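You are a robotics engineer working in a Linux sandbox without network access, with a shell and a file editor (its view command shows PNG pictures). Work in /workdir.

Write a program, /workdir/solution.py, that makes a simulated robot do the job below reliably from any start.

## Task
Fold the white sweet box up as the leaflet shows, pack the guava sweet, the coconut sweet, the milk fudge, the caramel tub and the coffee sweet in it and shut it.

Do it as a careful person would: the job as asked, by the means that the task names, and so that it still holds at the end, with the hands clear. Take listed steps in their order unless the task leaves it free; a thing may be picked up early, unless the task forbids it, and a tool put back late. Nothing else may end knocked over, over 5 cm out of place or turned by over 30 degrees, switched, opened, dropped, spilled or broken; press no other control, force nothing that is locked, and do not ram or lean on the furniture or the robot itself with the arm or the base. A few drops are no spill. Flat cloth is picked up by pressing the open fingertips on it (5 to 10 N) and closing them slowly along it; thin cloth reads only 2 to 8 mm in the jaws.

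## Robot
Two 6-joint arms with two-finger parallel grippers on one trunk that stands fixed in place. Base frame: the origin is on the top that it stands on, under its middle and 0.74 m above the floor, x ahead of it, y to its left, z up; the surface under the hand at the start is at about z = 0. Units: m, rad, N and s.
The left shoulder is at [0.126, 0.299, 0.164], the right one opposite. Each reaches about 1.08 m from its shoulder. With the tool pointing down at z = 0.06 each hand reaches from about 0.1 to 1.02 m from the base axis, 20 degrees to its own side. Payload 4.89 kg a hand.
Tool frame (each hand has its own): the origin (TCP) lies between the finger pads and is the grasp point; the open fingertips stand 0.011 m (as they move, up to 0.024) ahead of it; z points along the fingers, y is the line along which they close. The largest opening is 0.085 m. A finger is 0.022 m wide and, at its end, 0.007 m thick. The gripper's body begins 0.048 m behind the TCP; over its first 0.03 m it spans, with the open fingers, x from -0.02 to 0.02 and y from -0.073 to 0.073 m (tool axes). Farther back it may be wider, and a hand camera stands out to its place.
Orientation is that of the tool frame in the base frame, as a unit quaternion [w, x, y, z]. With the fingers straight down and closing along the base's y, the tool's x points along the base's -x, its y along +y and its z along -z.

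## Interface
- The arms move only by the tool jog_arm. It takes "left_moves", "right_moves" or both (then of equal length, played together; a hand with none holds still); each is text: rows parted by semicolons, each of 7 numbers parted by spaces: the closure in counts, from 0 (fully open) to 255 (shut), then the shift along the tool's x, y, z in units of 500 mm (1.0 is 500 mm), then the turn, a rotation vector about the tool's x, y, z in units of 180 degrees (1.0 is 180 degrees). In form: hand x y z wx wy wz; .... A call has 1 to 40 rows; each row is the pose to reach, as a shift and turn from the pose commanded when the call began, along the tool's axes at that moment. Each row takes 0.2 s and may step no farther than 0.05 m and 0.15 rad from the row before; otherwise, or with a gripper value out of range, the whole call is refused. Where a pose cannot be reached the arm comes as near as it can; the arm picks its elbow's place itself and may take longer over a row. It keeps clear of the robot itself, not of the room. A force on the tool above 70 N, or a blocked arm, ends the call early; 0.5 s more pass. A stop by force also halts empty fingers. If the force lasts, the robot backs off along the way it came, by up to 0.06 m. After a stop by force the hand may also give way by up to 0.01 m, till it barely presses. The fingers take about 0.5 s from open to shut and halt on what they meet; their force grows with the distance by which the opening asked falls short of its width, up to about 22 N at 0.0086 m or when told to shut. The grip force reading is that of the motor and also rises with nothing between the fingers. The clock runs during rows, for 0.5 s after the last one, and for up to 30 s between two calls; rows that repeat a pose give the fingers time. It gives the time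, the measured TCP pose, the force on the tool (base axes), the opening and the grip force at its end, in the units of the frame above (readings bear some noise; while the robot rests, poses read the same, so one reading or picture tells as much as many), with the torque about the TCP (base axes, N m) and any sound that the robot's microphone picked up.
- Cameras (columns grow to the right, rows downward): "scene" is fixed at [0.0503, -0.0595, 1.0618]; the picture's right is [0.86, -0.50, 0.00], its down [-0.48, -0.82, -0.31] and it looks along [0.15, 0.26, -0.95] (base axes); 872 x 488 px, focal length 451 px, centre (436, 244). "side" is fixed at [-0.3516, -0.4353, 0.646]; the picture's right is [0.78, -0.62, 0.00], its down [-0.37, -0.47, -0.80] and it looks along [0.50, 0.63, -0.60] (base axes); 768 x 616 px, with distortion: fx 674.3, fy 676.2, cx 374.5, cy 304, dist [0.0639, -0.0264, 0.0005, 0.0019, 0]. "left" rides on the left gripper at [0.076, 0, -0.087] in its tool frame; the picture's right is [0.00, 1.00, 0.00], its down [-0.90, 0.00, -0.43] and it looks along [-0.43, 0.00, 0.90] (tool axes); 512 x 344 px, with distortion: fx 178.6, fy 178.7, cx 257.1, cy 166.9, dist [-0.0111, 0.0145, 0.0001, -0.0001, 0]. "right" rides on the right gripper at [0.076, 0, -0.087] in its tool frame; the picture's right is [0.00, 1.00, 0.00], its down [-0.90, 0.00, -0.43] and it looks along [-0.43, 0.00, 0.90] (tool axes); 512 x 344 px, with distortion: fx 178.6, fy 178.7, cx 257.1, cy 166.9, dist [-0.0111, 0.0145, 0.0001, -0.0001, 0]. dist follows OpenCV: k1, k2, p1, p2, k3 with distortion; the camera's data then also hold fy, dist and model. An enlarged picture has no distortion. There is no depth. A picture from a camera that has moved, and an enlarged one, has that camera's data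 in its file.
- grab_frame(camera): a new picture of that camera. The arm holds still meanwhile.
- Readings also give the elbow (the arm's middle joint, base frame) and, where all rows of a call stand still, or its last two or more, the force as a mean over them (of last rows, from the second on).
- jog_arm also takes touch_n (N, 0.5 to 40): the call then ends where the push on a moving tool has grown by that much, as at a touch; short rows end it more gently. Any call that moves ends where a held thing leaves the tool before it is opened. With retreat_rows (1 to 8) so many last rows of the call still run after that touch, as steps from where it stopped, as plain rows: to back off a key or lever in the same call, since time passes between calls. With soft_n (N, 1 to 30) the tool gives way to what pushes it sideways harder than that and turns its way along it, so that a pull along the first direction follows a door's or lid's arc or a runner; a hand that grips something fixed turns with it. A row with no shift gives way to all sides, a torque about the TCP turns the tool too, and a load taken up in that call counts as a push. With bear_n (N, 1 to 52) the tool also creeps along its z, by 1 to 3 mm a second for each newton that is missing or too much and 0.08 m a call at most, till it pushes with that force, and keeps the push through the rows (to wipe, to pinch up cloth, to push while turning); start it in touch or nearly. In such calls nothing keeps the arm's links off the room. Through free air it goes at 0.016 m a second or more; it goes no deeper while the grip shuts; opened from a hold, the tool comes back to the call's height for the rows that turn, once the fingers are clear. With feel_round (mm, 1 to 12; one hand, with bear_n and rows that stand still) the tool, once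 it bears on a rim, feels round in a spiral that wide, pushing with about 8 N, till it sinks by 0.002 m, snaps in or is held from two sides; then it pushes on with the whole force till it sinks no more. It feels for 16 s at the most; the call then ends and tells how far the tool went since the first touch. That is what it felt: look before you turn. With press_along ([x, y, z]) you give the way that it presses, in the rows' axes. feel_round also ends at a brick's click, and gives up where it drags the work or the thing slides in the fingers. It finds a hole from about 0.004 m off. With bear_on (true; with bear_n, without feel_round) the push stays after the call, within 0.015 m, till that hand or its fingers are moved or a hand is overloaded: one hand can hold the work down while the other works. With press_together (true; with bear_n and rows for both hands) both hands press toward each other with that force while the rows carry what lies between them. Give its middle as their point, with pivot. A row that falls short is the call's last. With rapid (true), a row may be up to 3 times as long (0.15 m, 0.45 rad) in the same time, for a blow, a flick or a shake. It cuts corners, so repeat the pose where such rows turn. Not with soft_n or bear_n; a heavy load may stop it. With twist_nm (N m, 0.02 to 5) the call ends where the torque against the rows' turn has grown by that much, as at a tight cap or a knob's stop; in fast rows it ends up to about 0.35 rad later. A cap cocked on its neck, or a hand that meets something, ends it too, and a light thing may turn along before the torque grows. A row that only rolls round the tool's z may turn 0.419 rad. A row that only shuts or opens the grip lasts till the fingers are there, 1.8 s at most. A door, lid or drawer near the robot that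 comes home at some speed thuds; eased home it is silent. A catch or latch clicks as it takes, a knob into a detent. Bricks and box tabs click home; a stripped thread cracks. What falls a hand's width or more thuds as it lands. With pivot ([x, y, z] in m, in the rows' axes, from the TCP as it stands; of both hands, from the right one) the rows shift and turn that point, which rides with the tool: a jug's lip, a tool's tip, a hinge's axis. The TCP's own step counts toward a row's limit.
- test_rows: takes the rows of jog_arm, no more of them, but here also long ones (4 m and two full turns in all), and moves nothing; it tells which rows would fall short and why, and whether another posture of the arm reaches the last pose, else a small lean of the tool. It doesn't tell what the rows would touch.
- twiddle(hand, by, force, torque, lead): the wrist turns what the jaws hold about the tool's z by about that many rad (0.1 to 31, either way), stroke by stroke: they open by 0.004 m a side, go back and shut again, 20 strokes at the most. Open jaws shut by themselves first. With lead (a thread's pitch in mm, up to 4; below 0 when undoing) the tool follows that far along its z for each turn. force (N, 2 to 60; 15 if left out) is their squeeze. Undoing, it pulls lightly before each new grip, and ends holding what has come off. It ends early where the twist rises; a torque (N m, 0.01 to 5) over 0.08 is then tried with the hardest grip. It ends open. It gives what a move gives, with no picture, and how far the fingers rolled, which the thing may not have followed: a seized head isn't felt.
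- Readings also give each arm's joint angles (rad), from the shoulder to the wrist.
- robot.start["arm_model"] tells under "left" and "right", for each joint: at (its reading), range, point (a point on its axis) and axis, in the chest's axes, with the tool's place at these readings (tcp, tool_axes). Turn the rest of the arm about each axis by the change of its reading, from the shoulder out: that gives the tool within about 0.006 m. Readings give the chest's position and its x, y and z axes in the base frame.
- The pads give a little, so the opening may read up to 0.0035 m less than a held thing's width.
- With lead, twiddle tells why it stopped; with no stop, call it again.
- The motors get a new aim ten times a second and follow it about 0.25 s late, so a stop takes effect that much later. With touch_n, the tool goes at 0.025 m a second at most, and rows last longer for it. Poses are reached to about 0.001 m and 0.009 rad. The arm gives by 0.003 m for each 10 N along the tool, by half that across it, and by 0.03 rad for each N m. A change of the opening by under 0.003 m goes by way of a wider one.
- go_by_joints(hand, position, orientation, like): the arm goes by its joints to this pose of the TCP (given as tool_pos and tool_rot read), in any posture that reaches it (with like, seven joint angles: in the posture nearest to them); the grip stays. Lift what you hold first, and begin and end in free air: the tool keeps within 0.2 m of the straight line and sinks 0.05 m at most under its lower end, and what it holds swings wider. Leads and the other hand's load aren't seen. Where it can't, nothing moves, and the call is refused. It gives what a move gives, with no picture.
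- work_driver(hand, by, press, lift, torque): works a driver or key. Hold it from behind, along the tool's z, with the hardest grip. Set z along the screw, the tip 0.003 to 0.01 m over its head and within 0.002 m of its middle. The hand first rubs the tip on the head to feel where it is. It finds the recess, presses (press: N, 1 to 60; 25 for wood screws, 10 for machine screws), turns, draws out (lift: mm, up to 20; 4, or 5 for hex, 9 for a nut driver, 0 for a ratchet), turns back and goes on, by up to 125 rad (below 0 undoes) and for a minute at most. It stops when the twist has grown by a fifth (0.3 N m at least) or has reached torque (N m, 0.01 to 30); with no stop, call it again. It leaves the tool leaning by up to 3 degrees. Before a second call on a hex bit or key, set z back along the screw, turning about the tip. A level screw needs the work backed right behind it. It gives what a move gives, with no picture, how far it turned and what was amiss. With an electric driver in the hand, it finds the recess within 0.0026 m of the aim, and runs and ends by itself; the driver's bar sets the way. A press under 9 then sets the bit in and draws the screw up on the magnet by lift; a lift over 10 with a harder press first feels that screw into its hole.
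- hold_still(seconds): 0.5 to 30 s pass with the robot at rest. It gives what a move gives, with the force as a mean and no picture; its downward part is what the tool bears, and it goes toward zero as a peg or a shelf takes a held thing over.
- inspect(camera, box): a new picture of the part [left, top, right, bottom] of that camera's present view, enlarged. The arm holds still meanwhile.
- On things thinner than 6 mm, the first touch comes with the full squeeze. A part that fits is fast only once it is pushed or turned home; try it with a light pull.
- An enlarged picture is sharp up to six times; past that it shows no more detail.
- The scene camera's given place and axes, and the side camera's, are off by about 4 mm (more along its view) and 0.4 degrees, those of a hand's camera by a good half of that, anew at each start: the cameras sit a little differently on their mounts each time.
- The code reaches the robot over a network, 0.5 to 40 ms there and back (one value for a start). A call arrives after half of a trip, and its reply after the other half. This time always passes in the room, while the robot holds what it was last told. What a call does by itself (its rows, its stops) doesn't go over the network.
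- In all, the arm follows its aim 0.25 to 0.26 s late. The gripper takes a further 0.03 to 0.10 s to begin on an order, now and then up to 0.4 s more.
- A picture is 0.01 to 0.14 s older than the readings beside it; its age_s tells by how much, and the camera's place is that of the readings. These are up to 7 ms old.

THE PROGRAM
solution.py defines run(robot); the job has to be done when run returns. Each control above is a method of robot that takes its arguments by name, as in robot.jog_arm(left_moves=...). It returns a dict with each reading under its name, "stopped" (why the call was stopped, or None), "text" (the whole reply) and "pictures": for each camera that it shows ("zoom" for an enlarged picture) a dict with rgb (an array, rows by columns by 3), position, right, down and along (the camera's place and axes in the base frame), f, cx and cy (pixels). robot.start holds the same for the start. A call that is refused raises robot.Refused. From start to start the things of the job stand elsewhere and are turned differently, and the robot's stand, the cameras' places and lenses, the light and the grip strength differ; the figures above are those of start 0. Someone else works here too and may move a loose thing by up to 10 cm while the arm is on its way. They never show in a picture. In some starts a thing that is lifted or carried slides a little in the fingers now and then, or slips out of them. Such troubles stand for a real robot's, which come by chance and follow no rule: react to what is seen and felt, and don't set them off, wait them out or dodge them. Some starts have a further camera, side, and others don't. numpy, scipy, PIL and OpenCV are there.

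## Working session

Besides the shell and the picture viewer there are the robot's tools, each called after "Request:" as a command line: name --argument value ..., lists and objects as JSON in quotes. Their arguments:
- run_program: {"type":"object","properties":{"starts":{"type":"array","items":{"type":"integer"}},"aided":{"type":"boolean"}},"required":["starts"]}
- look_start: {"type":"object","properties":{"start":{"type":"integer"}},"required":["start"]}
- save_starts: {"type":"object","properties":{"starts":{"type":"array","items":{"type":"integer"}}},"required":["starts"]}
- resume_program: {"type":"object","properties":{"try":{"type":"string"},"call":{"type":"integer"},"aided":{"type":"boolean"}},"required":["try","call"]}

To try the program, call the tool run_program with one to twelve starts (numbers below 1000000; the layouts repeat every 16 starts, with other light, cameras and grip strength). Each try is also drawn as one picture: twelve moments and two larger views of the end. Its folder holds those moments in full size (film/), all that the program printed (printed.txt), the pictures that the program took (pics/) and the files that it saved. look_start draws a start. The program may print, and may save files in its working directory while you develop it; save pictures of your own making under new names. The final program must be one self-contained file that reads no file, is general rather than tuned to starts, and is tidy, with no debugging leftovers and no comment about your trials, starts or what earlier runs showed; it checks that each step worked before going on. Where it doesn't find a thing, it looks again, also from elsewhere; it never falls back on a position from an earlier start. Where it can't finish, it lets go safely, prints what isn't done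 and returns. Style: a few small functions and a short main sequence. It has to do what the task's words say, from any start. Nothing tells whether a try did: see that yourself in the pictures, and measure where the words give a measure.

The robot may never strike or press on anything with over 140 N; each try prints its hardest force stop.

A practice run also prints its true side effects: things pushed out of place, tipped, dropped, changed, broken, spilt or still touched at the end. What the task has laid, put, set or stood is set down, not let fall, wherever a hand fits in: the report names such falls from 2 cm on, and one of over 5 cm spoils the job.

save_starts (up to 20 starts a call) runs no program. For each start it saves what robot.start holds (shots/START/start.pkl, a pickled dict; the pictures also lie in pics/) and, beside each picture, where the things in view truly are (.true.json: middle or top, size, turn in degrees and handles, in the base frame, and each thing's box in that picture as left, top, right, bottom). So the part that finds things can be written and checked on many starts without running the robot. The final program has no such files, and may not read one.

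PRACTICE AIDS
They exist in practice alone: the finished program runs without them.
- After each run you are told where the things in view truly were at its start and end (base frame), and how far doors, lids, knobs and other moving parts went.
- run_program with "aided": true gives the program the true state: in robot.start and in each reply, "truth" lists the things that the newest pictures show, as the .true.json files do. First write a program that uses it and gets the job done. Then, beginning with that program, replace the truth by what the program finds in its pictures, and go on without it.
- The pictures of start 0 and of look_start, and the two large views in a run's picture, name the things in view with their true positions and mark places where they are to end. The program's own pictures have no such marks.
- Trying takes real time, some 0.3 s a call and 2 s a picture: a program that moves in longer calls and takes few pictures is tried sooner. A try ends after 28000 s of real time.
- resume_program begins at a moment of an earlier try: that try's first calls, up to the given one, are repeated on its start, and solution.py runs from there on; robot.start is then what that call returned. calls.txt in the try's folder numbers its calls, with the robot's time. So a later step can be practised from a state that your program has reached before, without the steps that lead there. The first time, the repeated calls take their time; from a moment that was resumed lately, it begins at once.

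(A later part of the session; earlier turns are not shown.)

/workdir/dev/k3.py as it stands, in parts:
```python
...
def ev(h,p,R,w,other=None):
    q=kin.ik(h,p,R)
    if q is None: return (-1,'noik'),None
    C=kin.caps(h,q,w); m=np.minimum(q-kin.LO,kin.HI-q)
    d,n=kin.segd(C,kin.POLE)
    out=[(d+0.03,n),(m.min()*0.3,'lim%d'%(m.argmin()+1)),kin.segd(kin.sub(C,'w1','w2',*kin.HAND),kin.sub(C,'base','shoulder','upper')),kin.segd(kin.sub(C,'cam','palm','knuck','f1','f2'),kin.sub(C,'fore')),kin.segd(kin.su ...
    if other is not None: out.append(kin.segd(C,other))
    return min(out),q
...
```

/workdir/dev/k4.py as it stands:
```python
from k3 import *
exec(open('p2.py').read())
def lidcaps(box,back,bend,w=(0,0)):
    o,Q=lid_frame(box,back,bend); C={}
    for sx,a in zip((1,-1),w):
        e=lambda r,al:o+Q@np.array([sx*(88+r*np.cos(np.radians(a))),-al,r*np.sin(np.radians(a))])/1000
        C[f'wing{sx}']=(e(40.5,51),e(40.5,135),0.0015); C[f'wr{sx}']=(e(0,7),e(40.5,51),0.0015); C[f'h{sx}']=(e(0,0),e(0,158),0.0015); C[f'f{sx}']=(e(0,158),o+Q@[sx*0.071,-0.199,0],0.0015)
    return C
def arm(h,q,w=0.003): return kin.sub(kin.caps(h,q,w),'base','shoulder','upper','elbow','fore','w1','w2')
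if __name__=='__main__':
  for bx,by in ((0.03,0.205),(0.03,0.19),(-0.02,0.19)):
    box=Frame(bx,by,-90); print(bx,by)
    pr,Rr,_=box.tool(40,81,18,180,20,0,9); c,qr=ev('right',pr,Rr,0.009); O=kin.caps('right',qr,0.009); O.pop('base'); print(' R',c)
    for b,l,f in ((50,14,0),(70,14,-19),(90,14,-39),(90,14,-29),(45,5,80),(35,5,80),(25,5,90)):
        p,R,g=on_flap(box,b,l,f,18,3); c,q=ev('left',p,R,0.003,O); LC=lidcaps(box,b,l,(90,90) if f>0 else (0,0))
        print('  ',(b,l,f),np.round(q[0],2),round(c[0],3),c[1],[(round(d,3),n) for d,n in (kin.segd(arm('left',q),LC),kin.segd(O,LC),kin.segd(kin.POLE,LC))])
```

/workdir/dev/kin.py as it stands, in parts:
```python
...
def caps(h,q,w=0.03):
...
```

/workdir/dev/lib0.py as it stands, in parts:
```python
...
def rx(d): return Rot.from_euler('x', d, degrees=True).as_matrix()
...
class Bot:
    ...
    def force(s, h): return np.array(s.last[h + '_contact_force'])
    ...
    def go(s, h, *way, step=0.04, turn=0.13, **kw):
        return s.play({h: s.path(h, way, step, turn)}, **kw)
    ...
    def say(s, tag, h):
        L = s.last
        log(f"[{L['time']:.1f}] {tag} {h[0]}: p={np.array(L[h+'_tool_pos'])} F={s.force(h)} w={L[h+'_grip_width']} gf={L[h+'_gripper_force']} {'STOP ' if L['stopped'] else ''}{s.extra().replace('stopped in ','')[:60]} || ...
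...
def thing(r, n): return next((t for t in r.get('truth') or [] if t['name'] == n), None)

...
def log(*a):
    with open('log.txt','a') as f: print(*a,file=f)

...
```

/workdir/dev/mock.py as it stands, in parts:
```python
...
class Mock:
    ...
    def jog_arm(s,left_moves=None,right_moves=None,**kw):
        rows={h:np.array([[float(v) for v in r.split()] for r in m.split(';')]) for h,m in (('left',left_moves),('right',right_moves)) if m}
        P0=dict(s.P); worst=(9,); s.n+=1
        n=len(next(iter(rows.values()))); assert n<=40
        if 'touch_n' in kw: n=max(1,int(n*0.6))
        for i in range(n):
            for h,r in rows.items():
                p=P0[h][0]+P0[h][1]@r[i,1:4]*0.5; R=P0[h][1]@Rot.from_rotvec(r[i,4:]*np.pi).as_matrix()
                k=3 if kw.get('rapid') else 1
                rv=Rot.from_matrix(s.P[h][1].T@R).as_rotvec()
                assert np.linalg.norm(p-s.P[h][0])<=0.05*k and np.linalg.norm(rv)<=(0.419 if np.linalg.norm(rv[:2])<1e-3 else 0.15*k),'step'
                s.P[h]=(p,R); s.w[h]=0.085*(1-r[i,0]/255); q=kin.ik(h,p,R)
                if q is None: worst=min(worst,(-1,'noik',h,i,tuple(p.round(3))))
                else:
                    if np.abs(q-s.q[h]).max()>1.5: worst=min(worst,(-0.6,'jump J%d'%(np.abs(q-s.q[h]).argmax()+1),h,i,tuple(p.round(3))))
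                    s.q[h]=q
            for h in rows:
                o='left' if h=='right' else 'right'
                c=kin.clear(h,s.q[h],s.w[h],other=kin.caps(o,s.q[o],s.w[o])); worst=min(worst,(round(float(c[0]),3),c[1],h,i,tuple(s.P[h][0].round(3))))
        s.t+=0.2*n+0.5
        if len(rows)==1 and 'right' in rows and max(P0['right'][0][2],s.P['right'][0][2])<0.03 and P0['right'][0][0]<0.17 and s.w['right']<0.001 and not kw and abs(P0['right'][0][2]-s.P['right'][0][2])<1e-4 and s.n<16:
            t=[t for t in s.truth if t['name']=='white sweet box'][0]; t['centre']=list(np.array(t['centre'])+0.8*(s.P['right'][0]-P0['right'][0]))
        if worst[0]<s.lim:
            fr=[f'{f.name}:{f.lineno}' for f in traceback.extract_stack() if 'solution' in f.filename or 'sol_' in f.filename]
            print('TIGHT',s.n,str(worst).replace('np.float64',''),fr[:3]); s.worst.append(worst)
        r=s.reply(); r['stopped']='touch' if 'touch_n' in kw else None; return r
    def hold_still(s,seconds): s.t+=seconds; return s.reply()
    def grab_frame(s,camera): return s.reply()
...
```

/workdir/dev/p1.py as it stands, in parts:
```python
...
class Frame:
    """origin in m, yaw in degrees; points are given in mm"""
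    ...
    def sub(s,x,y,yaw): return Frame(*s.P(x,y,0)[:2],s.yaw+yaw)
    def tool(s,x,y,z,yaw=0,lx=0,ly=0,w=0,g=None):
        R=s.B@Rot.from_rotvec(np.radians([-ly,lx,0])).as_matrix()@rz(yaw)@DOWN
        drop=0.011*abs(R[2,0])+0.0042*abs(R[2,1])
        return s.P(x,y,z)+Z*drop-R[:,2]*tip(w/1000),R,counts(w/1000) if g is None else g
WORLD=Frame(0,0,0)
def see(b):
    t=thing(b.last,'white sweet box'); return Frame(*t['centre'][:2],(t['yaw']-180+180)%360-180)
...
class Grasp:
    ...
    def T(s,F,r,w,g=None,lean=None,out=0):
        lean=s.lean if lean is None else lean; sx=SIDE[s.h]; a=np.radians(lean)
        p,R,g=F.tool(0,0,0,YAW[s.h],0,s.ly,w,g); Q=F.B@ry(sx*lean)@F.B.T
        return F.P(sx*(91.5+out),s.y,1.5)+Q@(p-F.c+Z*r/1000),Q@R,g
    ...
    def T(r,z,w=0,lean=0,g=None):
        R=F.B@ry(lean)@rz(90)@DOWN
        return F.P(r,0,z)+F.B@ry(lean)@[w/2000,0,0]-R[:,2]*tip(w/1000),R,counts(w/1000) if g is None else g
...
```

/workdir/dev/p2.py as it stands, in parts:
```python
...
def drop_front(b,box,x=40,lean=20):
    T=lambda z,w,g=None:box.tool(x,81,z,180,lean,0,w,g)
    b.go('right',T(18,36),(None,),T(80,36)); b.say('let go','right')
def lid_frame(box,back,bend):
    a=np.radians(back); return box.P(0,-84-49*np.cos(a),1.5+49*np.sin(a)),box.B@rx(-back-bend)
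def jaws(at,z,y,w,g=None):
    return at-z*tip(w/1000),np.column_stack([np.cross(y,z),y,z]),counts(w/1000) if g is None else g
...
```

```bash
cd /workdir/dev && cat > k5.py <<'E'
from k4 import *
pl,Rl,_=WORLD.tool(-330,205,150,-90,-70); c,ql=ev('left',pl,Rl,0.0); OL=kin.caps('left',ql,0.0); print('park',c)
f=lambda c:f"{c[0]:.3f} {c[1]:14s}"
print('pick')
for x,y in ((255,468),(255,378),(330,300),(255,288),(260,-316),(355,500),(200,520),(330,-100)):
    print(x,y,[ (l,f(ev('right',*WORLD.tool(x,y,16,-90,0,-l,70)[:2],0.07,OL)[0]),f(ev('right',*WORLD.tool(x,y,100,-90,0,-l,70)[:2],0.07,OL)[0])) for l in (0,15,30)])
for bx in (0.06,0.085,0.1):
  box=Frame(bx,0.195,-90); print('place',bx)
  for x,y in ((30,28),(-30,28),(52,-29),(0,-29),(-52,-29)):
    P=box.P(x,y,0)*1000
    print(x,y,[ (l,f(min(ev('right',*WORLD.tool(P[0],P[1],z,-90,0,-l,55)[:2],0.055,OL)[0] for z in (10,50,90)))) for l in (0,10,20,30)])
E
python3 k5.py | sed 's/np.float64//g' | sed -E 's/ +/ /g'
```

```text
park ((0.09322043830990262), 'palm/fore')
pick
255 468 [(0, '0.061 elbow/tube ', '-1.000 noik '), (15, '0.057 palm/base ', '0.057 palm/base '), (30, '0.055 palm/base ', '0.055 palm/base ')]
255 378 [(0, '0.060 palm/base ', '0.060 palm/base '), (15, '0.068 palm/base ', '0.068 palm/base '), (30, '0.075 knuck/base ', '0.075 knuck/base ')]
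330 300 [(0, '0.123 cam/w1 ', '0.123 cam/w1 '), (15, '0.124 cam/w1 ', '0.124 cam/w1 '), (30, '0.124 cam/w1 ', '0.124 cam/w1 ')]
255 288 [(0, '0.105 palm/base ', '0.105 palm/base '), (15, '0.118 lim6 ', '0.118 lim6 '), (30, '0.119 lim6 ', '0.119 lim6 ')]
260 -316 [(0, '0.012 w1/base ', '0.049 palm/shoulder '), (15, '0.003 w1/base ', '0.004 palm/shoulder '), (30, '-0.007 cam/shoulder ', '-0.036 knuck/shoulder')]
355 500 [(0, '-1.000 noik ', '-1.000 noik '), (15, '0.100 upper/tube ', '0.053 lim3 '), (30, '0.111 lim6 ', '0.111 lim6 ')]
200 520 [(0, '-1.000 noik ', '-1.000 noik '), (15, '0.029 palm/base ', '0.029 palm/base '), (30, '0.017 palm/base ', '0.017 palm/base ')]
330 -100 [(0, '0.117 cam/w1 ', '0.117 cam/w1 '), (15, '0.111 lim3 ', '0.115 cam/w1 '), (30, '0.074 lim3 ', '0.105 lim3 ')]
place 0.06
30 28 [(0, '0.057 lim6 '), (10, '0.059 w2/tube '), (20, '0.053 w2/tube '), (30, '0.059 w2/tube ')]
-30 28 [(0, '0.024 cam/base '), (10, '0.046 cam/base '), (20, '0.057 lim6 '), (30, '0.045 w2/tube ')]
52 -29 [(0, '0.029 w2/tube '), (10, '0.012 w2/tube '), (20, '0.016 w2/tube '), (30, '0.023 w2/tube ')]
0 -29 [(0, '0.025 lim6 '), (10, '0.029 lim6 '), (20, '0.007 w2/tube '), (30, '0.006 w2/tube ')]
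-52 -29 [(0, '0.003 cam/base '), (10, '0.024 lim6 '), (20, '0.026 lim6 '), (30, '0.007 w2/tube ')]
place 0.085
30 28 [(0, '0.070 lim6 '), (10, '0.077 lim6 '), (20, '0.071 w2/tube '), (30, '0.076 w2/tube ')]
-30 28 [(0, '0.033 cam/base '), (10, '0.053 cam/base '), (20, '0.069 lim6 '), (30, '0.065 w2/tube ')]
52 -29 [(0, '0.044 lim6 '), (10, '0.031 w2/tube '), (20, '0.036 w2/tube '), (30, '0.043 w2/tube ')]
0 -29 [(0, '0.038 lim6 '), (10, '0.042 lim6 '), (20, '0.026 w2/tube '), (30, '0.025 w2/tube ')]
-52 -29 [(0, '-0.001 cam/base '), (10, '0.021 cam/base '), (20, '0.038 lim6 '), (30, '0.025 w2/tube ')]
place 0.1
30 28 [(0, '0.077 lim6 '), (10, '0.084 lim6 '), (20, '0.083 w2/tube '), (30, '0.082 w2/bracket ')]
-30 28 [(0, '0.040 cam/base '), (10, '0.059 cam/base '), (20, '0.077 lim6 '), (30, '0.071 w2/bracket ')]
52 -29 [(0, '0.052 lim6 '), (10, '0.043 w2/tube '), (20, '0.047 w2/tube '), (30, '0.050 w3/bracket ')]
0 -29 [(0, '0.045 lim6 '), (10, '0.050 lim6 '), (20, '0.038 w2/tube '), (30, '0.036 w2/tube ')]
-52 -29 [(0, '-0.000 cam/base '), (10, '0.022 cam/base '), (20, '0.045 cam/base '), (30, '0.037 w2/tube ')]
```

```bash
cd /workdir && cat >> dev/p2.py <<'E'
SWEETS=('guava sweet','coffee sweet','coconut sweet','milk fudge','caramel tub')
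def pack(b,box,name,slot,lean,where):
    h='right'; t=where[name]; c=t['centre']; width=t['size'][1]*1000
    turn=0 if name in ('coconut sweet','caramel tub') else (t['yaw']+90+45)%90-45
    F=Frame(c[0],c[1],turn-90); T=lambda z,w,g=None:F.tool(0,0,z,0,lean,0,w,g)
    b.go(h,T(100,width+22),(None,),T(14,width+22),T(14,width,255),(None,),(None,)); b.say('grip '+name,h)
    G=box.sub(*slot,0); U=lambda z,w,g=None:G.tool(0,0,z,0,lean,0,w,g)
    b.go(h,T(95,width,255),U(95,width,255),(None,),(None,),(None,)); b.say('above',h)
    b.go(h,U(20,width,255),U(12,width,255),U(9,width,255),U(8,width,255),(None,)); b.say('down',h)
    b.go(h,U(8,width+7),(None,),(None,),U(95,width+7)); b.say('up',h)
def push_lid(box,back,bend,along,rise,gap=0):
    o,Q=lid_frame(box,back,bend); K=box.B@rx(-rise)
    p=o+Q@[0,-along/1000,-(1.5+gap)/1000]; inc=np.radians(back+bend-rise)
    return jaws(p-Q[:,2]*0.0042*abs(np.cos(inc)),K[:,1],K[:,2],0)
def shut(b,box):
    h='left'; T=lambda *a:push_lid(box,*a)
    F=lambda z,y=0:box.tool(0,86+6+y,z,180,0,30)
    b.go('right',F(90,10),(None,),F(25,8),F(25,0),(None,)); b.say('fence','right')
    b.go(h,T(35,0,200,8,40),T(35,0,100,5,25),T(45,0,100,8),(None,)); b.say('behind',h)
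    for back,bend in ((60,5),(75,10),(88,15),(90,25),(90,35),(90,45),(90,55),(90,62),(90,69),(90,74),(90,78),(90,82),(90,86),(90,90)):
        b.go(h,T(back,bend,100,8+(back+bend-45)*0.3),(None,),step=0.012); b.say(f's{back},{bend}',h); log('    R',b.force('right'))
    b.r.hold_still(seconds=5)
    b.go(h,T(90,90,100,48,60),(None,),(None,)); b.say('off',h)
    b.go('right',F(25,8),F(90,10)); b.say('off','right')
    b.last=b.r.hold_still(seconds=10); b.say('later',h)
E
cat > dev/e20.py <<'E'

def run(robot):
    b=Bot(robot); box=Frame(0.1,0.195,-90); where={n:thing(b.last,n) for n in SWEETS}; log([n for n in where if where[n]])
    b.go('left',WORLD.tool(-250,200,260,-90,-70))
    b.go('right',box.tool(40,81,18,180,20,0,9,255),(None,),step=0.01); b.say('carried','right'); drop_front(b,box)
    b.go('right',WORLD.tool(250,150,130,0,0,0),WORLD.tool(280,200,130,-90,0,0))
    where={n:thing(b.last,n) or where[n] for n in SWEETS}
    for n,slot,lean in zip(SWEETS,((-30,28),(30,28),(-52,-29),(0,-29),(52,-29)),(20,10,20,10,0)): pack(b,box,n,slot,lean,where)
    b.go('right',WORLD.tool(220,195,130,-90,0,0),WORLD.tool(220,195,130,0,0,0)); robot.grab_frame(camera='right')
    shut(b,see(b))
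    robot.grab_frame(camera='left'); robot.grab_frame(camera='side')
E
cat dev/lib0.py dev/p1.py dev/p2.py dev/e20.py > solution.py; cd dev; python3 - <<'E'
import json
S=[json.loads(l) for l in open('../runs/033_start12/states.txt')][-1]; print([t['name'] for t in S['truth']])
E
sed -i 's/r.truth=S.get(.truth.) or r.truth/r.truth=list({t["name"]:t for t in r.truth+(S.get("truth") or [])}.values()); r.start["truth"]=r.truth/' mock.py; sed -i 's/shut(b,see(b))/shut(b,box if hasattr(robot,"q") and isinstance(robot.q,dict) else see(b))/' e20.py; cd ..; cat dev/lib0.py dev/p1.py dev/p2.py dev/e20.py > solution.py; cd dev; python3 mock.py 033_start12:end; tail -3 ../runs/033_start12/calls.txt
```

```text
['white sweet box', 'guava sweet', 'white sweet box inside', 'coconut sweet', 'milk fudge', 'caramel tub', 'coffee sweet', 'white sweet box left front ear', 'white sweet box wall top', 'white sweet box inner wall', 'white sweet box front wall', 'white sweet box lid flap', 'white sweet box left side', 'white sweet box right front ear', 'white sweet box lid', 'white sweet box right lid wing']
TIGHT 39 (0.035, 'w1/base', 'left', 0, ((0.098), (0.196), (0.088))) ['run:345', 'shut:331', 'go:61']
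TIGHT 40 (0.03, 'w1/base', 'left', 0, ((0.099), (0.196), (0.081))) ['run:345', 'shut:331', 'go:61']
TIGHT 41 (0.025, 'w1/base', 'left', 0, ((0.1), (0.196), (0.075))) ['run:345', 'shut:331', 'go:61']
start 033_start12:end time 103 calls 43
131 300.0 s jog_arm
132 300.0 s grab_frame
133 300.1 s grab_frame
```

```bash
cd /workdir; ls; wc -l dev/*.py; cat dev/lib0.py
```

```text
dev
last.sh
pics
runs
shots
solution.py
start0
   14 dev/e1.py
   42 dev/e10.py
   33 dev/e11.py
   22 dev/e12.py
   24 dev/e13.py
    2 dev/e14.py
    2 dev/e15.py
    2 dev/e16.py
   20 dev/e17.py
    7 dev/e18.py
    4 dev/e19.py
   25 dev/e2.py
   11 dev/e20.py
   18 dev/e3.py
   21 dev/e4.py
   22 dev/e5.py
   25 dev/e6.py
   10 dev/e7.py
   24 dev/e8.py
   11 dev/e9.py
   33 dev/k1.py
   32 dev/k2.py
   27 dev/k3.py
   16 dev/k4.py
   11 dev/k5.py
   73 dev/kin.py
  116 dev/lib0.py
   59 dev/mock.py
   15 dev/o1.py
   19 dev/o2.py
   16 dev/o20.py
   14 dev/o21.py
   10 dev/o22.py
   17 dev/o23.py
   15 dev/o24.py
   18 dev/o2h.py
   13 dev/o3.py
   31 dev/o4.py
   33 dev/o5.py
   24 dev/o6.py
   43 dev/o7.py
   25 dev/o8.py
   24 dev/o9.py
   45 dev/opt.py
  147 dev/p1.py
   72 dev/p2.py
   24 dev/replay.py
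    7 dev/stops.py
   29 dev/tools.py
 1347 total
import numpy as np, cv2, time
from PIL import Image
from scipy.spatial.transform import Rotation as Rot
np.set_printoptions(precision=4, suppress=True, linewidth=200)

def qmat(q): return Rot.from_quat([q[1], q[2], q[3], q[0]]).as_matrix()
def mquat(R):
    x, y, z, w = Rot.from_matrix(R).as_quat(); return [float(w), float(x), float(y), float(z)]
def rx(d): return Rot.from_euler('x', d, degrees=True).as_matrix()
def ry(d): return Rot.from_euler('y', d, degrees=True).as_matrix()
def rz(d): return Rot.from_euler('z', d, degrees=True).as_matrix()
DOWN = np.diag([-1., 1., -1.])
def unit(v): v = np.asarray(v, float); return v / np.linalg.norm(v)

class Bot:
    def __init__(s, robot):
        s.r = robot; s.last = robot.start; s.cmd = {}; s.grip = {}
        for h in ('left', 'right'):
            s.sync(h); s.grip[h] = int(np.clip(round((0.085 - s.last[h + '_grip_width']) / 0.085 * 255), 0, 255))
        if s.last['time'] > 0:
            import glob, json
            for f in sorted(glob.glob('/workdir/runs/*/states.txt'))[::-1]:
                m = [r for r in map(json.loads, open(f)) if 'cmd' in r and abs(r['time'] - s.last['time']) < 0.06 and all(np.abs(np.array(r[h + '_tool_pos']) - s.last[h + '_tool_pos']).max() < 5e-4 for h in s.cmd)]
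                if m:
                    s.cmd = {h: (np.array(v[0]), np.array(v[1])) for h, v in m[0]['cmd'].items()}; s.grip = m[0]['grip']; log('restored', f); break
    def pose(s, h): return np.array(s.last[h + '_tool_pos']), qmat(s.last[h + '_tool_rot'])
    def sync(s, h): s.cmd[h] = s.pose(h)
    def force(s, h): return np.array(s.last[h + '_contact_force'])
    def rows(s, h, path):
        p0, R0 = s.cmd[h]; out = []
        for p, R, g in path:
            d = R0.T @ (p - p0) / 0.5; w = Rot.from_matrix(R0.T @ R).as_rotvec() / np.pi
            out.append(f"{int(g)} " + " ".join(f"{v:.6f}" for v in np.r_[d, w]))
        return ";".join(out)
    def path(s, h, way, step=0.04, turn=0.13):
        p0, R0 = s.cmd[h]; g = s.grip[h]; out = []
        for w in way:
            p = p0 if w[0] is None else np.asarray(w[0], float); R = R0 if len(w) < 2 or w[1] is None else w[1]
            if len(w) > 2 and w[2] is not None: g = w[2]
            rv = Rot.from_matrix(R0.T @ R).as_rotvec()
            n = max(1, int(np.ceil(max(np.linalg.norm(p - p0) / step, np.linalg.norm(rv) / turn) - 1e-6)))
            for i in range(1, n + 1): out.append((p0 + (p - p0) * i / n, R0 @ Rot.from_rotvec(rv * i / n).as_matrix(), g))
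            p0, R0 = p, R
        return out
    def play(s, paths, **kw):
        n = max(len(p) for p in paths.values())
        paths = {h: p + [p[-1]] * (n - len(p)) for h, p in paths.items()}
        for i in range(0, n, 40):
            s.last = s.r.jog_arm(**{h + '_moves': s.rows(h, p[i:i + 40]) for h, p in paths.items()}, **kw)
            for h, p in paths.items():
                e = p[i:i + 40][-1]; s.cmd[h] = e[:2]; s.grip[h] = e[2]
                err = np.linalg.norm(s.pose(h)[0] - e[0])
                if s.last['stopped'] or err > 0.012 or 'bear_n' in kw or 'soft_n' in kw: s.sync(h)
                if err > 0.004 and np.linalg.norm(s.force(h)) < 3 and not s.last['stopped'] and not kw: log('  SHORT', h, round(err, 4), s.extra())
            if s.last['stopped']:
                for h in s.cmd: s.sync(h)
            keep(dict(s.last, cmd=s.cmd, grip=s.grip))
            if s.last['stopped']: break
        return s.last
    def go(s, h, *way, step=0.04, turn=0.13, **kw):
        return s.play({h: s.path(h, way, step, turn)}, **kw)
    def extra(s):
        keys = ('time', 'left_', 'right_', 'chest', 'left joints', 'right joints', 'head')
        return ' | '.join(l for l in s.last['text'].split('\n') if not l.startswith(keys) and 'stops so far' not in l)
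    def say(s, tag, h):
        L = s.last
        log(f"[{L['time']:.1f}] {tag} {h[0]}: p={np.array(L[h+'_tool_pos'])} F={s.force(h)} w={L[h+'_grip_width']} gf={L[h+'_gripper_force']} {'STOP ' if L['stopped'] else ''}{s.extra().replace('stopped in ','')[:60]} || {truth_line(L)}")
    def test(s, h, *way):
        return s.r.test_rows(**{h + '_moves': s.rows(h, [(np.asarray(w[0], float), w[1], s.grip[h]) for w in way])})

def project(cam, P):
    P = np.asarray(P, float) - cam['position']
    z = P @ cam['along']; x = P @ cam['right'] / z; y = P @ cam['down'] / z
    if 'dist' in cam:
        k1, k2, p1, p2, k3 = cam['dist']; r2 = x * x + y * y; k = 1 + k1 * r2 + k2 * r2 ** 2 + k3 * r2 ** 3
        x, y = x * k + 2 * p1 * x * y + p2 * (r2 + 2 * x * x), y * k + p1 * (r2 + 2 * y * y) + 2 * p2 * x * y
    return np.stack([cam['cx'] + cam['f'] * x, cam['cy'] + cam.get('fy', cam['f']) * y], -1)

def zoom_on(robot, name, cam, P):
    uv = project(cam, P); lo = uv.min(0); hi = uv.max(0); H, W = cam['rgb'].shape[:2]
    return robot.inspect(camera=name, box=[int(max(lo[0], 0)), int(max(lo[1], 0)), int(min(hi[0] + 1, W)), int(min(hi[1] + 1, H))])

def truth_line(r):
    out = []
    for t in r.get('truth') or []:
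        n = t['name']
        if n == 'white sweet box': out.append(f"BOX {[round(v*1000) for v in t['centre']]} {t['yaw']:.0f} t{t['tilt']}")
        elif 'now' in t and abs(t['now'])>0.7: out.append(f"{''.join(w[0] for w in n[16:].split())}={t['now']:.0f}")
    return '; '.join(out)
def thing(r, n): return next((t for t in r.get('truth') or [] if t['name'] == n), None)

def tip(w): return 0.0105 + np.sqrt(0.0575 ** 2 - (w / 2 - 0.0057) ** 2) - 0.044
def counts(w): return int(np.clip(round(255 * (1 - w / 0.085)), 0, 255))
Z = np.array([0, 0, 1.])
def box_of(r):
    t = thing(r, 'white sweet box'); c = np.array(t['centre']); c[2] = 0; return c, rz(t['yaw'])
def crease_tool(u, phi, sgn):
    """tool axes: closing along u rolled up by phi degrees; tool y = sgn*u"""
    a = np.radians(phi); e = u * np.cos(a) + Z * np.sin(a); z = -Z * np.cos(a) + u * np.sin(a)
    y = sgn * e; return np.column_stack([np.cross(y, z), y, z]), e, z

def log(*a):
    with open('log.txt','a') as f: print(*a,file=f)

def blade(u, lean=0, side=0, mode='x'):
    v = np.cross(Z, u); x = {'x': -u, 'X': u, 'y': v, 'Y': -v}[mode]; R = np.column_stack([x, np.cross(-Z, x), -Z])
    return Rot.from_rotvec(u * np.radians(side)).as_matrix() @ Rot.from_rotvec(-v * np.radians(lean)).as_matrix() @ R
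def both(b, L, R, step=0.04, turn=0.13, **kw):
    return b.play({'left': b.path('left', L, step, turn), 'right': b.path('right', R, step, turn)}, **kw)
def say2(b, tag):
    L = b.last; f = lambda h: f"{np.round(np.array(L[h+'_tool_pos'])*1000,1)} F{np.round(b.force(h),1)}"
    log(f"[{L['time']:.1f}] {tag} L{f('left')} R{f('right')} {'STOP ' if L['stopped'] else ''}{b.extra()[:70]} | {truth_line(L)}")

def keep(r):
    import json
    with open('states.txt', 'a') as f: print(json.dumps({k: v for k, v in r.items() if k not in ('pictures', 'text')}, default=lambda a: np.asarray(a).tolist()), file=f)
```

```bash
cd /workdir; cat dev/p1.py; echo ------; cat dev/p2.py; echo -----; cat dev/e20.py
```

```text
OTHER={'left':'right','right':'left'}
YAW={'left':-90,'right':90}
SIDE={'left':-1,'right':1}
class Frame:
    """origin in m, yaw in degrees; points are given in mm"""
    def __init__(s,x,y,yaw): s.c=np.array([x,y,0.]); s.yaw=yaw; s.B=rz(yaw)
    def P(s,*p): return s.c+s.B@np.array(p,float)*0.001
    def inv(s,P): return s.B.T@(np.asarray(P)-s.c)*1000
    def sub(s,x,y,yaw): return Frame(*s.P(x,y,0)[:2],s.yaw+yaw)
    def tool(s,x,y,z,yaw=0,lx=0,ly=0,w=0,g=None):
        R=s.B@Rot.from_rotvec(np.radians([-ly,lx,0])).as_matrix()@rz(yaw)@DOWN
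        drop=0.011*abs(R[2,0])+0.0042*abs(R[2,1])
        return s.P(x,y,z)+Z*drop-R[:,2]*tip(w/1000),R,counts(w/1000) if g is None else g
WORLD=Frame(0,0,0)
def see(b):
    t=thing(b.last,'white sweet box'); return Frame(*t['centre'][:2],(t['yaw']-180+180)%360-180)
def tipof(b,h):
    p,R=b.pose(h); return p+R[:,2]*tip(b.last[h+'_grip_width'])
def wait_pose(h,box): return WORLD.tool(-190,200,120,-90,-10) if h=='left' else WORLD.tool(215,130,130,90,5)
HOLD={'left':(-35,12,-25,-25,0),'right':(30,-25,160,24,-10)}
def hold(b,h,box,spec=None,depth=6.5):
    x,y,yaw,lx,ly=spec or HOLD[h]; F=Frame(*box.P(x,y,0)[:2],0); T=lambda z:F.tool(0,0,z,yaw,lx,ly)
    p,R,g=T(3); d=R[:,2]/-R[2,2]*[0.75,0.75,1]*0.001
    b.go(h,T(85),T(10),T(7),T(5),T(3),(p+2*d,),(p+4*d,),(p+(3+depth)*d,),(None,)); b.say('hold',h)
def rise(b,h,z=0.085):
    b.go(h,(b.cmd[h][0]+Z*z,))
def aside(b,h,box,z=0.085):
    b.go(h,(b.cmd[h][0]+Z*z,),wait_pose(h,box))
def lift_edge(b,h,F,L,yaw,side,top=60):
    """F: origin on the hinge, x outward. returns the frame corrected by touch"""
    T=lambda r,z,lean=-3:F.tool(r+4.6,0,z,yaw,lean,side)
    b.go(h,T(L+7,70),T(L+7,8),T(L+7,5),T(L+7,3),T(L+7,1),T(L+7,-0.3),(None,)); z=-0.3
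    for i in range(4):
        if b.force(h)[2]>1.2: break
        z-=0.6; b.go(h,T(L+7,z),(None,),(None,))
    b.say('down',h)
    r=L-2
    for i in range(6):
        b.go(h,T(r,z),(None,),(None,),step=0.003); f=(F.B.T@b.force(h))[0]
        if f>8: break
        r-=(12-f)/4
    b.say('edge',h); cmd=r
    r=F.inv(tipof(b,h))[0]-4.6; log('edge at',round(r-L,1),'cmd',round(cmd-L,1),'f',round(f,1),'z',z)
    F=F.sub(r-L,0,0)
    b.go(h,*[T(L*np.cos(t)-3,L*np.sin(t)*0.97+z) for t in np.radians([0,2,5,9,14,20,27,33])],(None,)); b.say('first',h)
    b.go(h,T(L+4,L*0.4),T(L+4,1.5),T(L-1,1.5),step=0.015); b.say('again',h)
    b.go(h,*[T(L*np.cos(t)-3,L*(np.sin(t)-0.2)+1.5) for t in np.radians([12,16,22,30,40,50,top])],(None,)); b.say('second',h)
    return F
def fold_wall(b,h,box,y,side,lean,angle=150):
    sx=SIDE[h]; F=box.sub(sx*91.5,y,0 if sx>0 else 180)
    F2=lift_edge(b,h,F,49,90,side*sx); shift=F2.c-F.c
    a=np.radians(angle); T=lambda r,z,lean:F2.tool(r+4.6,0,z,90,lean,side*sx)
    b.go(h,T(-15,33,lean),T(-35,24,lean),T(-41,14,lean),T(-43,9,lean),T(-43,6,lean),(None,),(None,),(None,),step=0.012); b.say('over',h)
    if h=='left': b.r.hold_still(seconds=10)
    else: b.go(h,*[T(-35,24,lean),T(-41,14,lean),T(-43,9,lean),T(-43,6,lean),(None,)]*3,step=0.012); b.say('over',h)
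    b.go(h,T(-35,24,lean),T(-12,34,lean),T(12,36,lean),T(12,75,lean),step=0.02); b.say('set',h)
    return Frame(*(box.c+shift)[:2],box.yaw)
def fold_ear(b,h,box,sy,ly,lx,gap=8):
    sx=SIDE[h]
    T=lambda u,v,w,z=9,k=0:box.tool(sx*(91.5-u+w/2),sy*(81+v),z,YAW[h],sx*lx*k,ly,w)
    b.go(h,T(-56,38,8,75,1),(None,),T(-56,38,8,k=1))
    b.go(h,T(-32,44,8,k=1),T(-8,46,20,k=1),T(14,42,38,k=1),T(34,26,60,k=1),T(33,8,60,k=.6),step=0.012); b.say('s2',h)
    b.go(h,T(31,-10,58,k=.2),T(26,-27,52),(None,),step=0.012); b.say('swept',h)
    b.go(h,T(gap-3+10,-27,gap+20),T(gap-3+3,-27,gap+6),T(gap-3,-27,gap),(None,),(None,),(None,)); b.say('pinched',h)
    b.go(h,T(19,-27,24),T(34,-27,38),T(50,-25,52),(None,),T(49,-25,52,44),T(40,-22,52,52),T(36,-15,52,75),step=0.015); b.say('ear',h)
class Grasp:
    def __init__(s,b,h,box,y,ly,lean):
        s.b,s.h,s.box,s.lean,s.y,s.ly=b,h,box,lean,y,ly
        b.go(h,s.T(box,85,40),(None,),s.T(box,22,40),s.T(box,22,20),s.T(box,22,8),s.T(box,22,3,255),(None,),(None,)); b.say('pinch',h)
    def T(s,F,r,w,g=None,lean=None,out=0):
        lean=s.lean if lean is None else lean; sx=SIDE[s.h]; a=np.radians(lean)
        p,R,g=F.tool(0,0,0,YAW[s.h],0,s.ly,w,g); Q=F.B@ry(sx*lean)@F.B.T
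        return F.P(sx*(91.5+out),s.y,1.5)+Q@(p-F.c+Z*r/1000),Q@R,g
    def carry(s,*targets,lean=None):
        way=[]; box=s.box
        for t in targets:
            n=1+int(abs(t.yaw-box.yaw)/6)
            way+=[Frame(*(box.c+(t.c-box.c)*k/n)[:2],box.yaw+(t.yaw-box.yaw)*k/n) for k in range(1,n+1)]; box=t
        lean=s.lean if lean is None else lean
        s.b.go(s.h,*[s.T(F,22,3,255,l) for F,l in zip(way,np.linspace(s.lean,lean,len(way)+1)[1:])],(None,),step=0.015); s.b.say('carried',s.h); s.box=box; s.lean=lean
        return box
    def release(s):
        o=10-s.lean/2; s.b.go(s.h,s.T(s.box,22,12),s.T(s.box,22,44,out=o),(None,),s.T(s.box,85,44,out=o)); s.b.say('left it',s.h)
def drag(b):
    for i in range(5):
        box=see(b); goal=np.array([min(box.c[0],0.03),0.19+0.0012*box.yaw,0]); d=goal-box.c
        if np.linalg.norm(d)<0.008: return box
        hold(b,'right',box,depth=1)
        b.go('right',(b.cmd['right'][0]+d/0.8,),(None,),step=0.012); b.say('drag','right')
        rise(b,'right',0.02)
def stage1(b):
    b.go('left',WORLD.tool(330,270,250,0),WORLD.tool(100,150,220,-30),WORLD.tool(-100,170,170,-60),wait_pose('left',0))
    b.go('right',wait_pose('right',0))
    box=drag(b)
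    hold(b,'right',box); box=fold_wall(b,'left',box,27,-13,8); aside(b,'right',box)
    g=Grasp(b,'left',box,-18,-10,8); box=g.carry(Frame(0.03,0.192,0)); g.release()
    hold(b,'left',box); box=fold_wall(b,'right',box,-45,0,3)
    return box
def stage2(b,box):
    b.go('left',(b.cmd['left'][0]-b.cmd['left'][1][:,2]*0.005,)); fold_ear(b,'right',box,-1,0,12)
    aside(b,'left',box); g=Grasp(b,'right',box,35,8,20)
    fold_ear(b,'left',box,-1,3,15)
    box=g.carry(Frame(0.03,0.153,0))
    fold_ear(b,'left',box,1,-10,15)
    b.go('left',wait_pose('left',0),WORLD.tool(-250,330,150,-90,-10))
    box=g.carry(Frame(0.02,0.195,-15),Frame(0,0.195,-45),Frame(0.01,0.195,-70),Frame(0.03,0.205,-90),lean=3)
    g.release(); b.go('right',WORLD.tool(200,100,100,0))
    hold(b,'left',box,HOLDB)
    fold_ear(b,'right',box,1,10,10)
    return box
HOLDB=(-10,-66,-88,-37,0)
def front(b,box):
    h='right'; F=box.sub(12,84,90); L=104
    T=lambda r,z,roll=0,bias=-5,y=0:F.tool(r+5.4,y,z,90+bias,-2,roll)
    b.go(h,T(L+7,70),(None,),T(L+7,8),T(L+7,5),T(L+7,3),T(L+7,1),T(L+7,-0.3),(None,)); z=-0.3
    for i in range(4):
        if b.force(h)[2]>1.2: break
        z-=0.6; b.go(h,T(L+7,z),(None,),(None,))
    r=L-1
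    for i in range(8):
        b.go(h,T(r,z),(None,),(None,),step=0.003); f=(F.B.T@b.force(h))[0]
        if f>6: break
        r-=(9-f)/3
    e=F.inv(tipof(b,h))[0]-5.4; log('edge at',round(e-L,1),'cmd',round(r-L,1),'f',round(f,1),'z',z)
    F=F.sub(e-L,0,0); r-=e-L
    b.go(h,T(r,z+1,10),T(r,z+2,20),T(r-0.5,z+3,30),(None,),(None,)); b.say('rolled',h)
    for ts in ((8,12,16),(20,25,30),(36,42,48),(54,60,66)):
        way=[]
        for t in ts:
            a=np.radians(t); c=a+np.radians(min(t,22))
            way.append(T(r-L+51*np.cos(a)+53*np.cos(c)+1.5*np.sin(c),z+51*np.sin(a)+53*np.sin(c)-11,30,0))
        b.go(h,*way,(None,),step=0.008); b.say(f'up{t}',h)
    return F
def roll_over(b,F):
    h='right'
    def T(r,z,w=0,lean=0,g=None):
        R=F.B@ry(lean)@rz(90)@DOWN
        return F.P(r,0,z)+F.B@ry(lean)@[w/2000,0,0]-R[:,2]*tip(w/1000),R,counts(w/1000) if g is None else g
    b.go(h,T(10,86),T(-11,84,0,8),T(-27,77,0,12),(None,),step=0.01); b.say('up',h)
    b.go(h,*[T(-27,77,w,12-w/10) for w in range(6,49,6)],(None,)); b.say('open',h)
    for r,z,w,lean in ((-33,68.7,48,7),(-36.5,56,48,6),(-35.6,43.4,42,4),(-30.5,32,35,2),(-22.3,23.4,26,0),(-12.6,18.3,15,0)):
        b.go(h,T(r,z,w,lean),(None,),step=0.006); b.say(f'at{r}',h)
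        if b.last['stopped'] or b.force(h)[2]>22: return
    b.go(h,T(-7,17,9,0,255),(None,),(None,),(None,)); b.say('squeeze',h)
    b.go(h,T(-18,17,30),(None,),(None,),(None,)); b.say('open',h)
    b.go(h,T(-18,75,30),T(40,120,30)); b.say('up',h)
------

def grab_front(b,box,x=40,lean=20):
    T=lambda z,w,g=None:box.tool(x,81,z,180,lean,0,w,g)
    b.go('right',T(80,40),(None,),T(18,40),T(18,16),T(18,9,255),(None,),(None,)); b.say('front','right')
def drop_front(b,box,x=40,lean=20):
    T=lambda z,w,g=None:box.tool(x,81,z,180,lean,0,w,g)
    b.go('right',T(18,36),(None,),T(80,36)); b.say('let go','right')
def lid_frame(box,back,bend):
    a=np.radians(back); return box.P(0,-84-49*np.cos(a),1.5+49*np.sin(a)),box.B@rx(-back-bend)
def jaws(at,z,y,w,g=None):
    return at-z*tip(w/1000),np.column_stack([np.cross(y,z),y,z]),counts(w/1000) if g is None else g
def on_flap(box,back,bend,fold,r,w,g=None):
    o,Q=lid_frame(box,back,bend); K=Q@rx(-fold)
    return jaws(o-0.158*Q[:,1]-K[:,1]*r/1000,K[:,1],K[:,2],w,g)
def on_wing(box,back,bend,sx,fold,along,w,g=None,r=30):
    o,Q=lid_frame(box,back,bend); K=Q@ry(-sx*fold)
    return jaws(o+Q@[sx*0.088,-along/1000,0]+K[:,0]*sx*r/1000,Q[:,1],-sx*K[:,2],w,g)
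def raise_lid(b,box):
    h='left'; T=lambda *a:on_flap(box,*a)
    b.go(h,T(0,0,0,70,60),(None,),T(0,0,0,18,60),T(0,0,0,18,3,255),(None,),(None,)); b.say('flap',h)
    for seg in ((10,20,30,40,50),(60,70,80,90)):
        b.go(h,*[T(a,min(a/2,14),min(0,51-a),18,3,255) for a in seg],(None,),step=0.03); b.say(f'lid{seg[-1]}',h)
    b.r.hold_still(seconds=3)
    b.go(h,*[T(a,(a-40)/5+4,min(0,51-a),18,3,255) for a in (80,70,60,50,45)],(None,),step=0.03); b.say('back',h)
    b.go(h,T(45,5,0,18,85),(None,),T(45,5,0,70,85)); b.say('free',h)
def fold_wing(b,box,sx,top=145,dwell=5):
    h='left'; T=lambda *a:on_wing(box,45,5,sx,*a)
    b.go(h,T(0,215,85),(None,),T(0,120,85),T(0,120,3,255),(None,),(None,)); b.say('wing',h)
    for seg in (range(10,61,10),range(70,101,10),(110,120),(130,),(138,top)):
        b.go(h,*[T(a,120,3,255) for a in seg],(None,),turn=0.14); b.say(f'roll{seg[-1]}',h)
    b.r.hold_still(seconds=dwell)
    b.go(h,*[T(a,120,3,255) for a in range(top-10,80,-10)],(None,),turn=0.14); b.say('back',h)
    b.go(h,T(85,120,24),(None,),T(85,215,24)); b.say('free',h)
def fold_flap(b,box):
    h='left'; T=lambda *a:on_flap(box,45,5,*a)
    b.go(h,T(0,75,85),T(-28,70,85),(None,),T(-28,20,85),T(-28,20,3,255),(None,),(None,)); b.say('flap',h)
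    b.go(h,*[on_flap(box,45-max(a,0)/8,5,a,20,3,255) for a in range(-24,81,8)],(None,)); b.say('bent',h)
    b.r.hold_still(seconds=3)
    b.go(h,*[on_flap(box,55-a/4,5,a,20,3,255) for a in range(72,39,-8)],T(40,20,40),(None,),T(40,75,40)); b.say('free',h)
    def V(tilt,w,back=55,a=40,out=0,g=None):
        o,Q=lid_frame(box,back,5); K=Q@rx(tilt)
        return jaws(o+Q@[0,(a-158)/1000,-0.0015]+K[:,2]*w/2000-K[:,1]*out/1000,K[:,1],K[:,2],w,g)
    b.go(h,V(0,85,45,out=100),V(57,85,45,out=60),V(57,85,45,out=25),V(57,85),(None,)); b.say('behind',h)
    for tilt,w in ((57,73),(45,66),(33,57),(20,45),(6,33),(0,18),(0,8)):
        b.go(h,V(tilt,w),(None,),(None,)); b.say(f'v{w}',h)
    b.r.hold_still(seconds=2)
    b.go(h,V(0,30),V(5,60),(None,),V(5,70,50,out=70)); b.say('free',h)
SWEETS=('guava sweet','coffee sweet','coconut sweet','milk fudge','caramel tub')
def pack(b,box,name,slot,lean,where):
    h='right'; t=where[name]; c=t['centre']; width=t['size'][1]*1000
    turn=0 if name in ('coconut sweet','caramel tub') else (t['yaw']+90+45)%90-45
    F=Frame(c[0],c[1],turn-90); T=lambda z,w,g=None:F.tool(0,0,z,0,lean,0,w,g)
    b.go(h,T(100,width+22),(None,),T(14,width+22),T(14,width,255),(None,),(None,)); b.say('grip '+name,h)
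    G=box.sub(*slot,0); U=lambda z,w,g=None:G.tool(0,0,z,0,lean,0,w,g)
    b.go(h,T(95,width,255),U(95,width,255),(None,),(None,),(None,)); b.say('above',h)
    b.go(h,U(20,width,255),U(12,width,255),U(9,width,255),U(8,width,255),(None,)); b.say('down',h)
    b.go(h,U(8,width+7),(None,),(None,),U(95,width+7)); b.say('up',h)
def push_lid(box,back,bend,along,rise,gap=0):
    o,Q=lid_frame(box,back,bend); K=box.B@rx(-rise)
    p=o+Q@[0,-along/1000,-(1.5+gap)/1000]; inc=np.radians(back+bend-rise)
    return jaws(p-Q[:,2]*0.0042*abs(np.cos(inc)),K[:,1],K[:,2],0)
def shut(b,box):
    h='left'; T=lambda *a:push_lid(box,*a)
    F=lambda z,y=0:box.tool(0,86+6+y,z,180,0,30)
    b.go('right',F(90,10),(None,),F(25,8),F(25,0),(None,)); b.say('fence','right')
    b.go(h,T(35,0,200,8,40),T(35,0,100,5,25),T(45,0,100,8),(None,)); b.say('behind',h)
    for back,bend in ((60,5),(75,10),(88,15),(90,25),(90,35),(90,45),(90,55),(90,62),(90,69),(90,74),(90,78),(90,82),(90,86),(90,90)):
        b.go(h,T(back,bend,100,8+(back+bend-45)*0.3),(None,),step=0.012); b.say(f's{back},{bend}',h); log('    R',b.force('right'))
    b.r.hold_still(seconds=5)
    b.go(h,T(90,90,100,48,60),(None,),(None,)); b.say('off',h)
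    b.go('right',F(25,8),F(90,10)); b.say('off','right')
    b.last=b.r.hold_still(seconds=10); b.say('later',h)
-----

def run(robot):
    b=Bot(robot); box=Frame(0.1,0.195,-90); where={n:thing(b.last,n) for n in SWEETS}; log([n for n in where if where[n]])
    b.go('left',WORLD.tool(-250,200,260,-90,-70))
    b.go('right',box.tool(40,81,18,180,20,0,9,255),(None,),step=0.01); b.say('carried','right'); drop_front(b,box)
    b.go('right',WORLD.tool(250,150,130,0,0,0),WORLD.tool(280,200,130,-90,0,0))
    where={n:thing(b.last,n) or where[n] for n in SWEETS}
    for n,slot,lean in zip(SWEETS,((-30,28),(30,28),(-52,-29),(0,-29),(52,-29)),(20,10,20,10,0)): pack(b,box,n,slot,lean,where)
    b.go('right',WORLD.tool(220,195,130,-90,0,0),WORLD.tool(220,195,130,0,0,0)); robot.grab_frame(camera='right')
    shut(b,box if hasattr(robot,"q") and isinstance(robot.q,dict) else see(b))
    robot.grab_frame(camera='left'); robot.grab_frame(camera='side')
```

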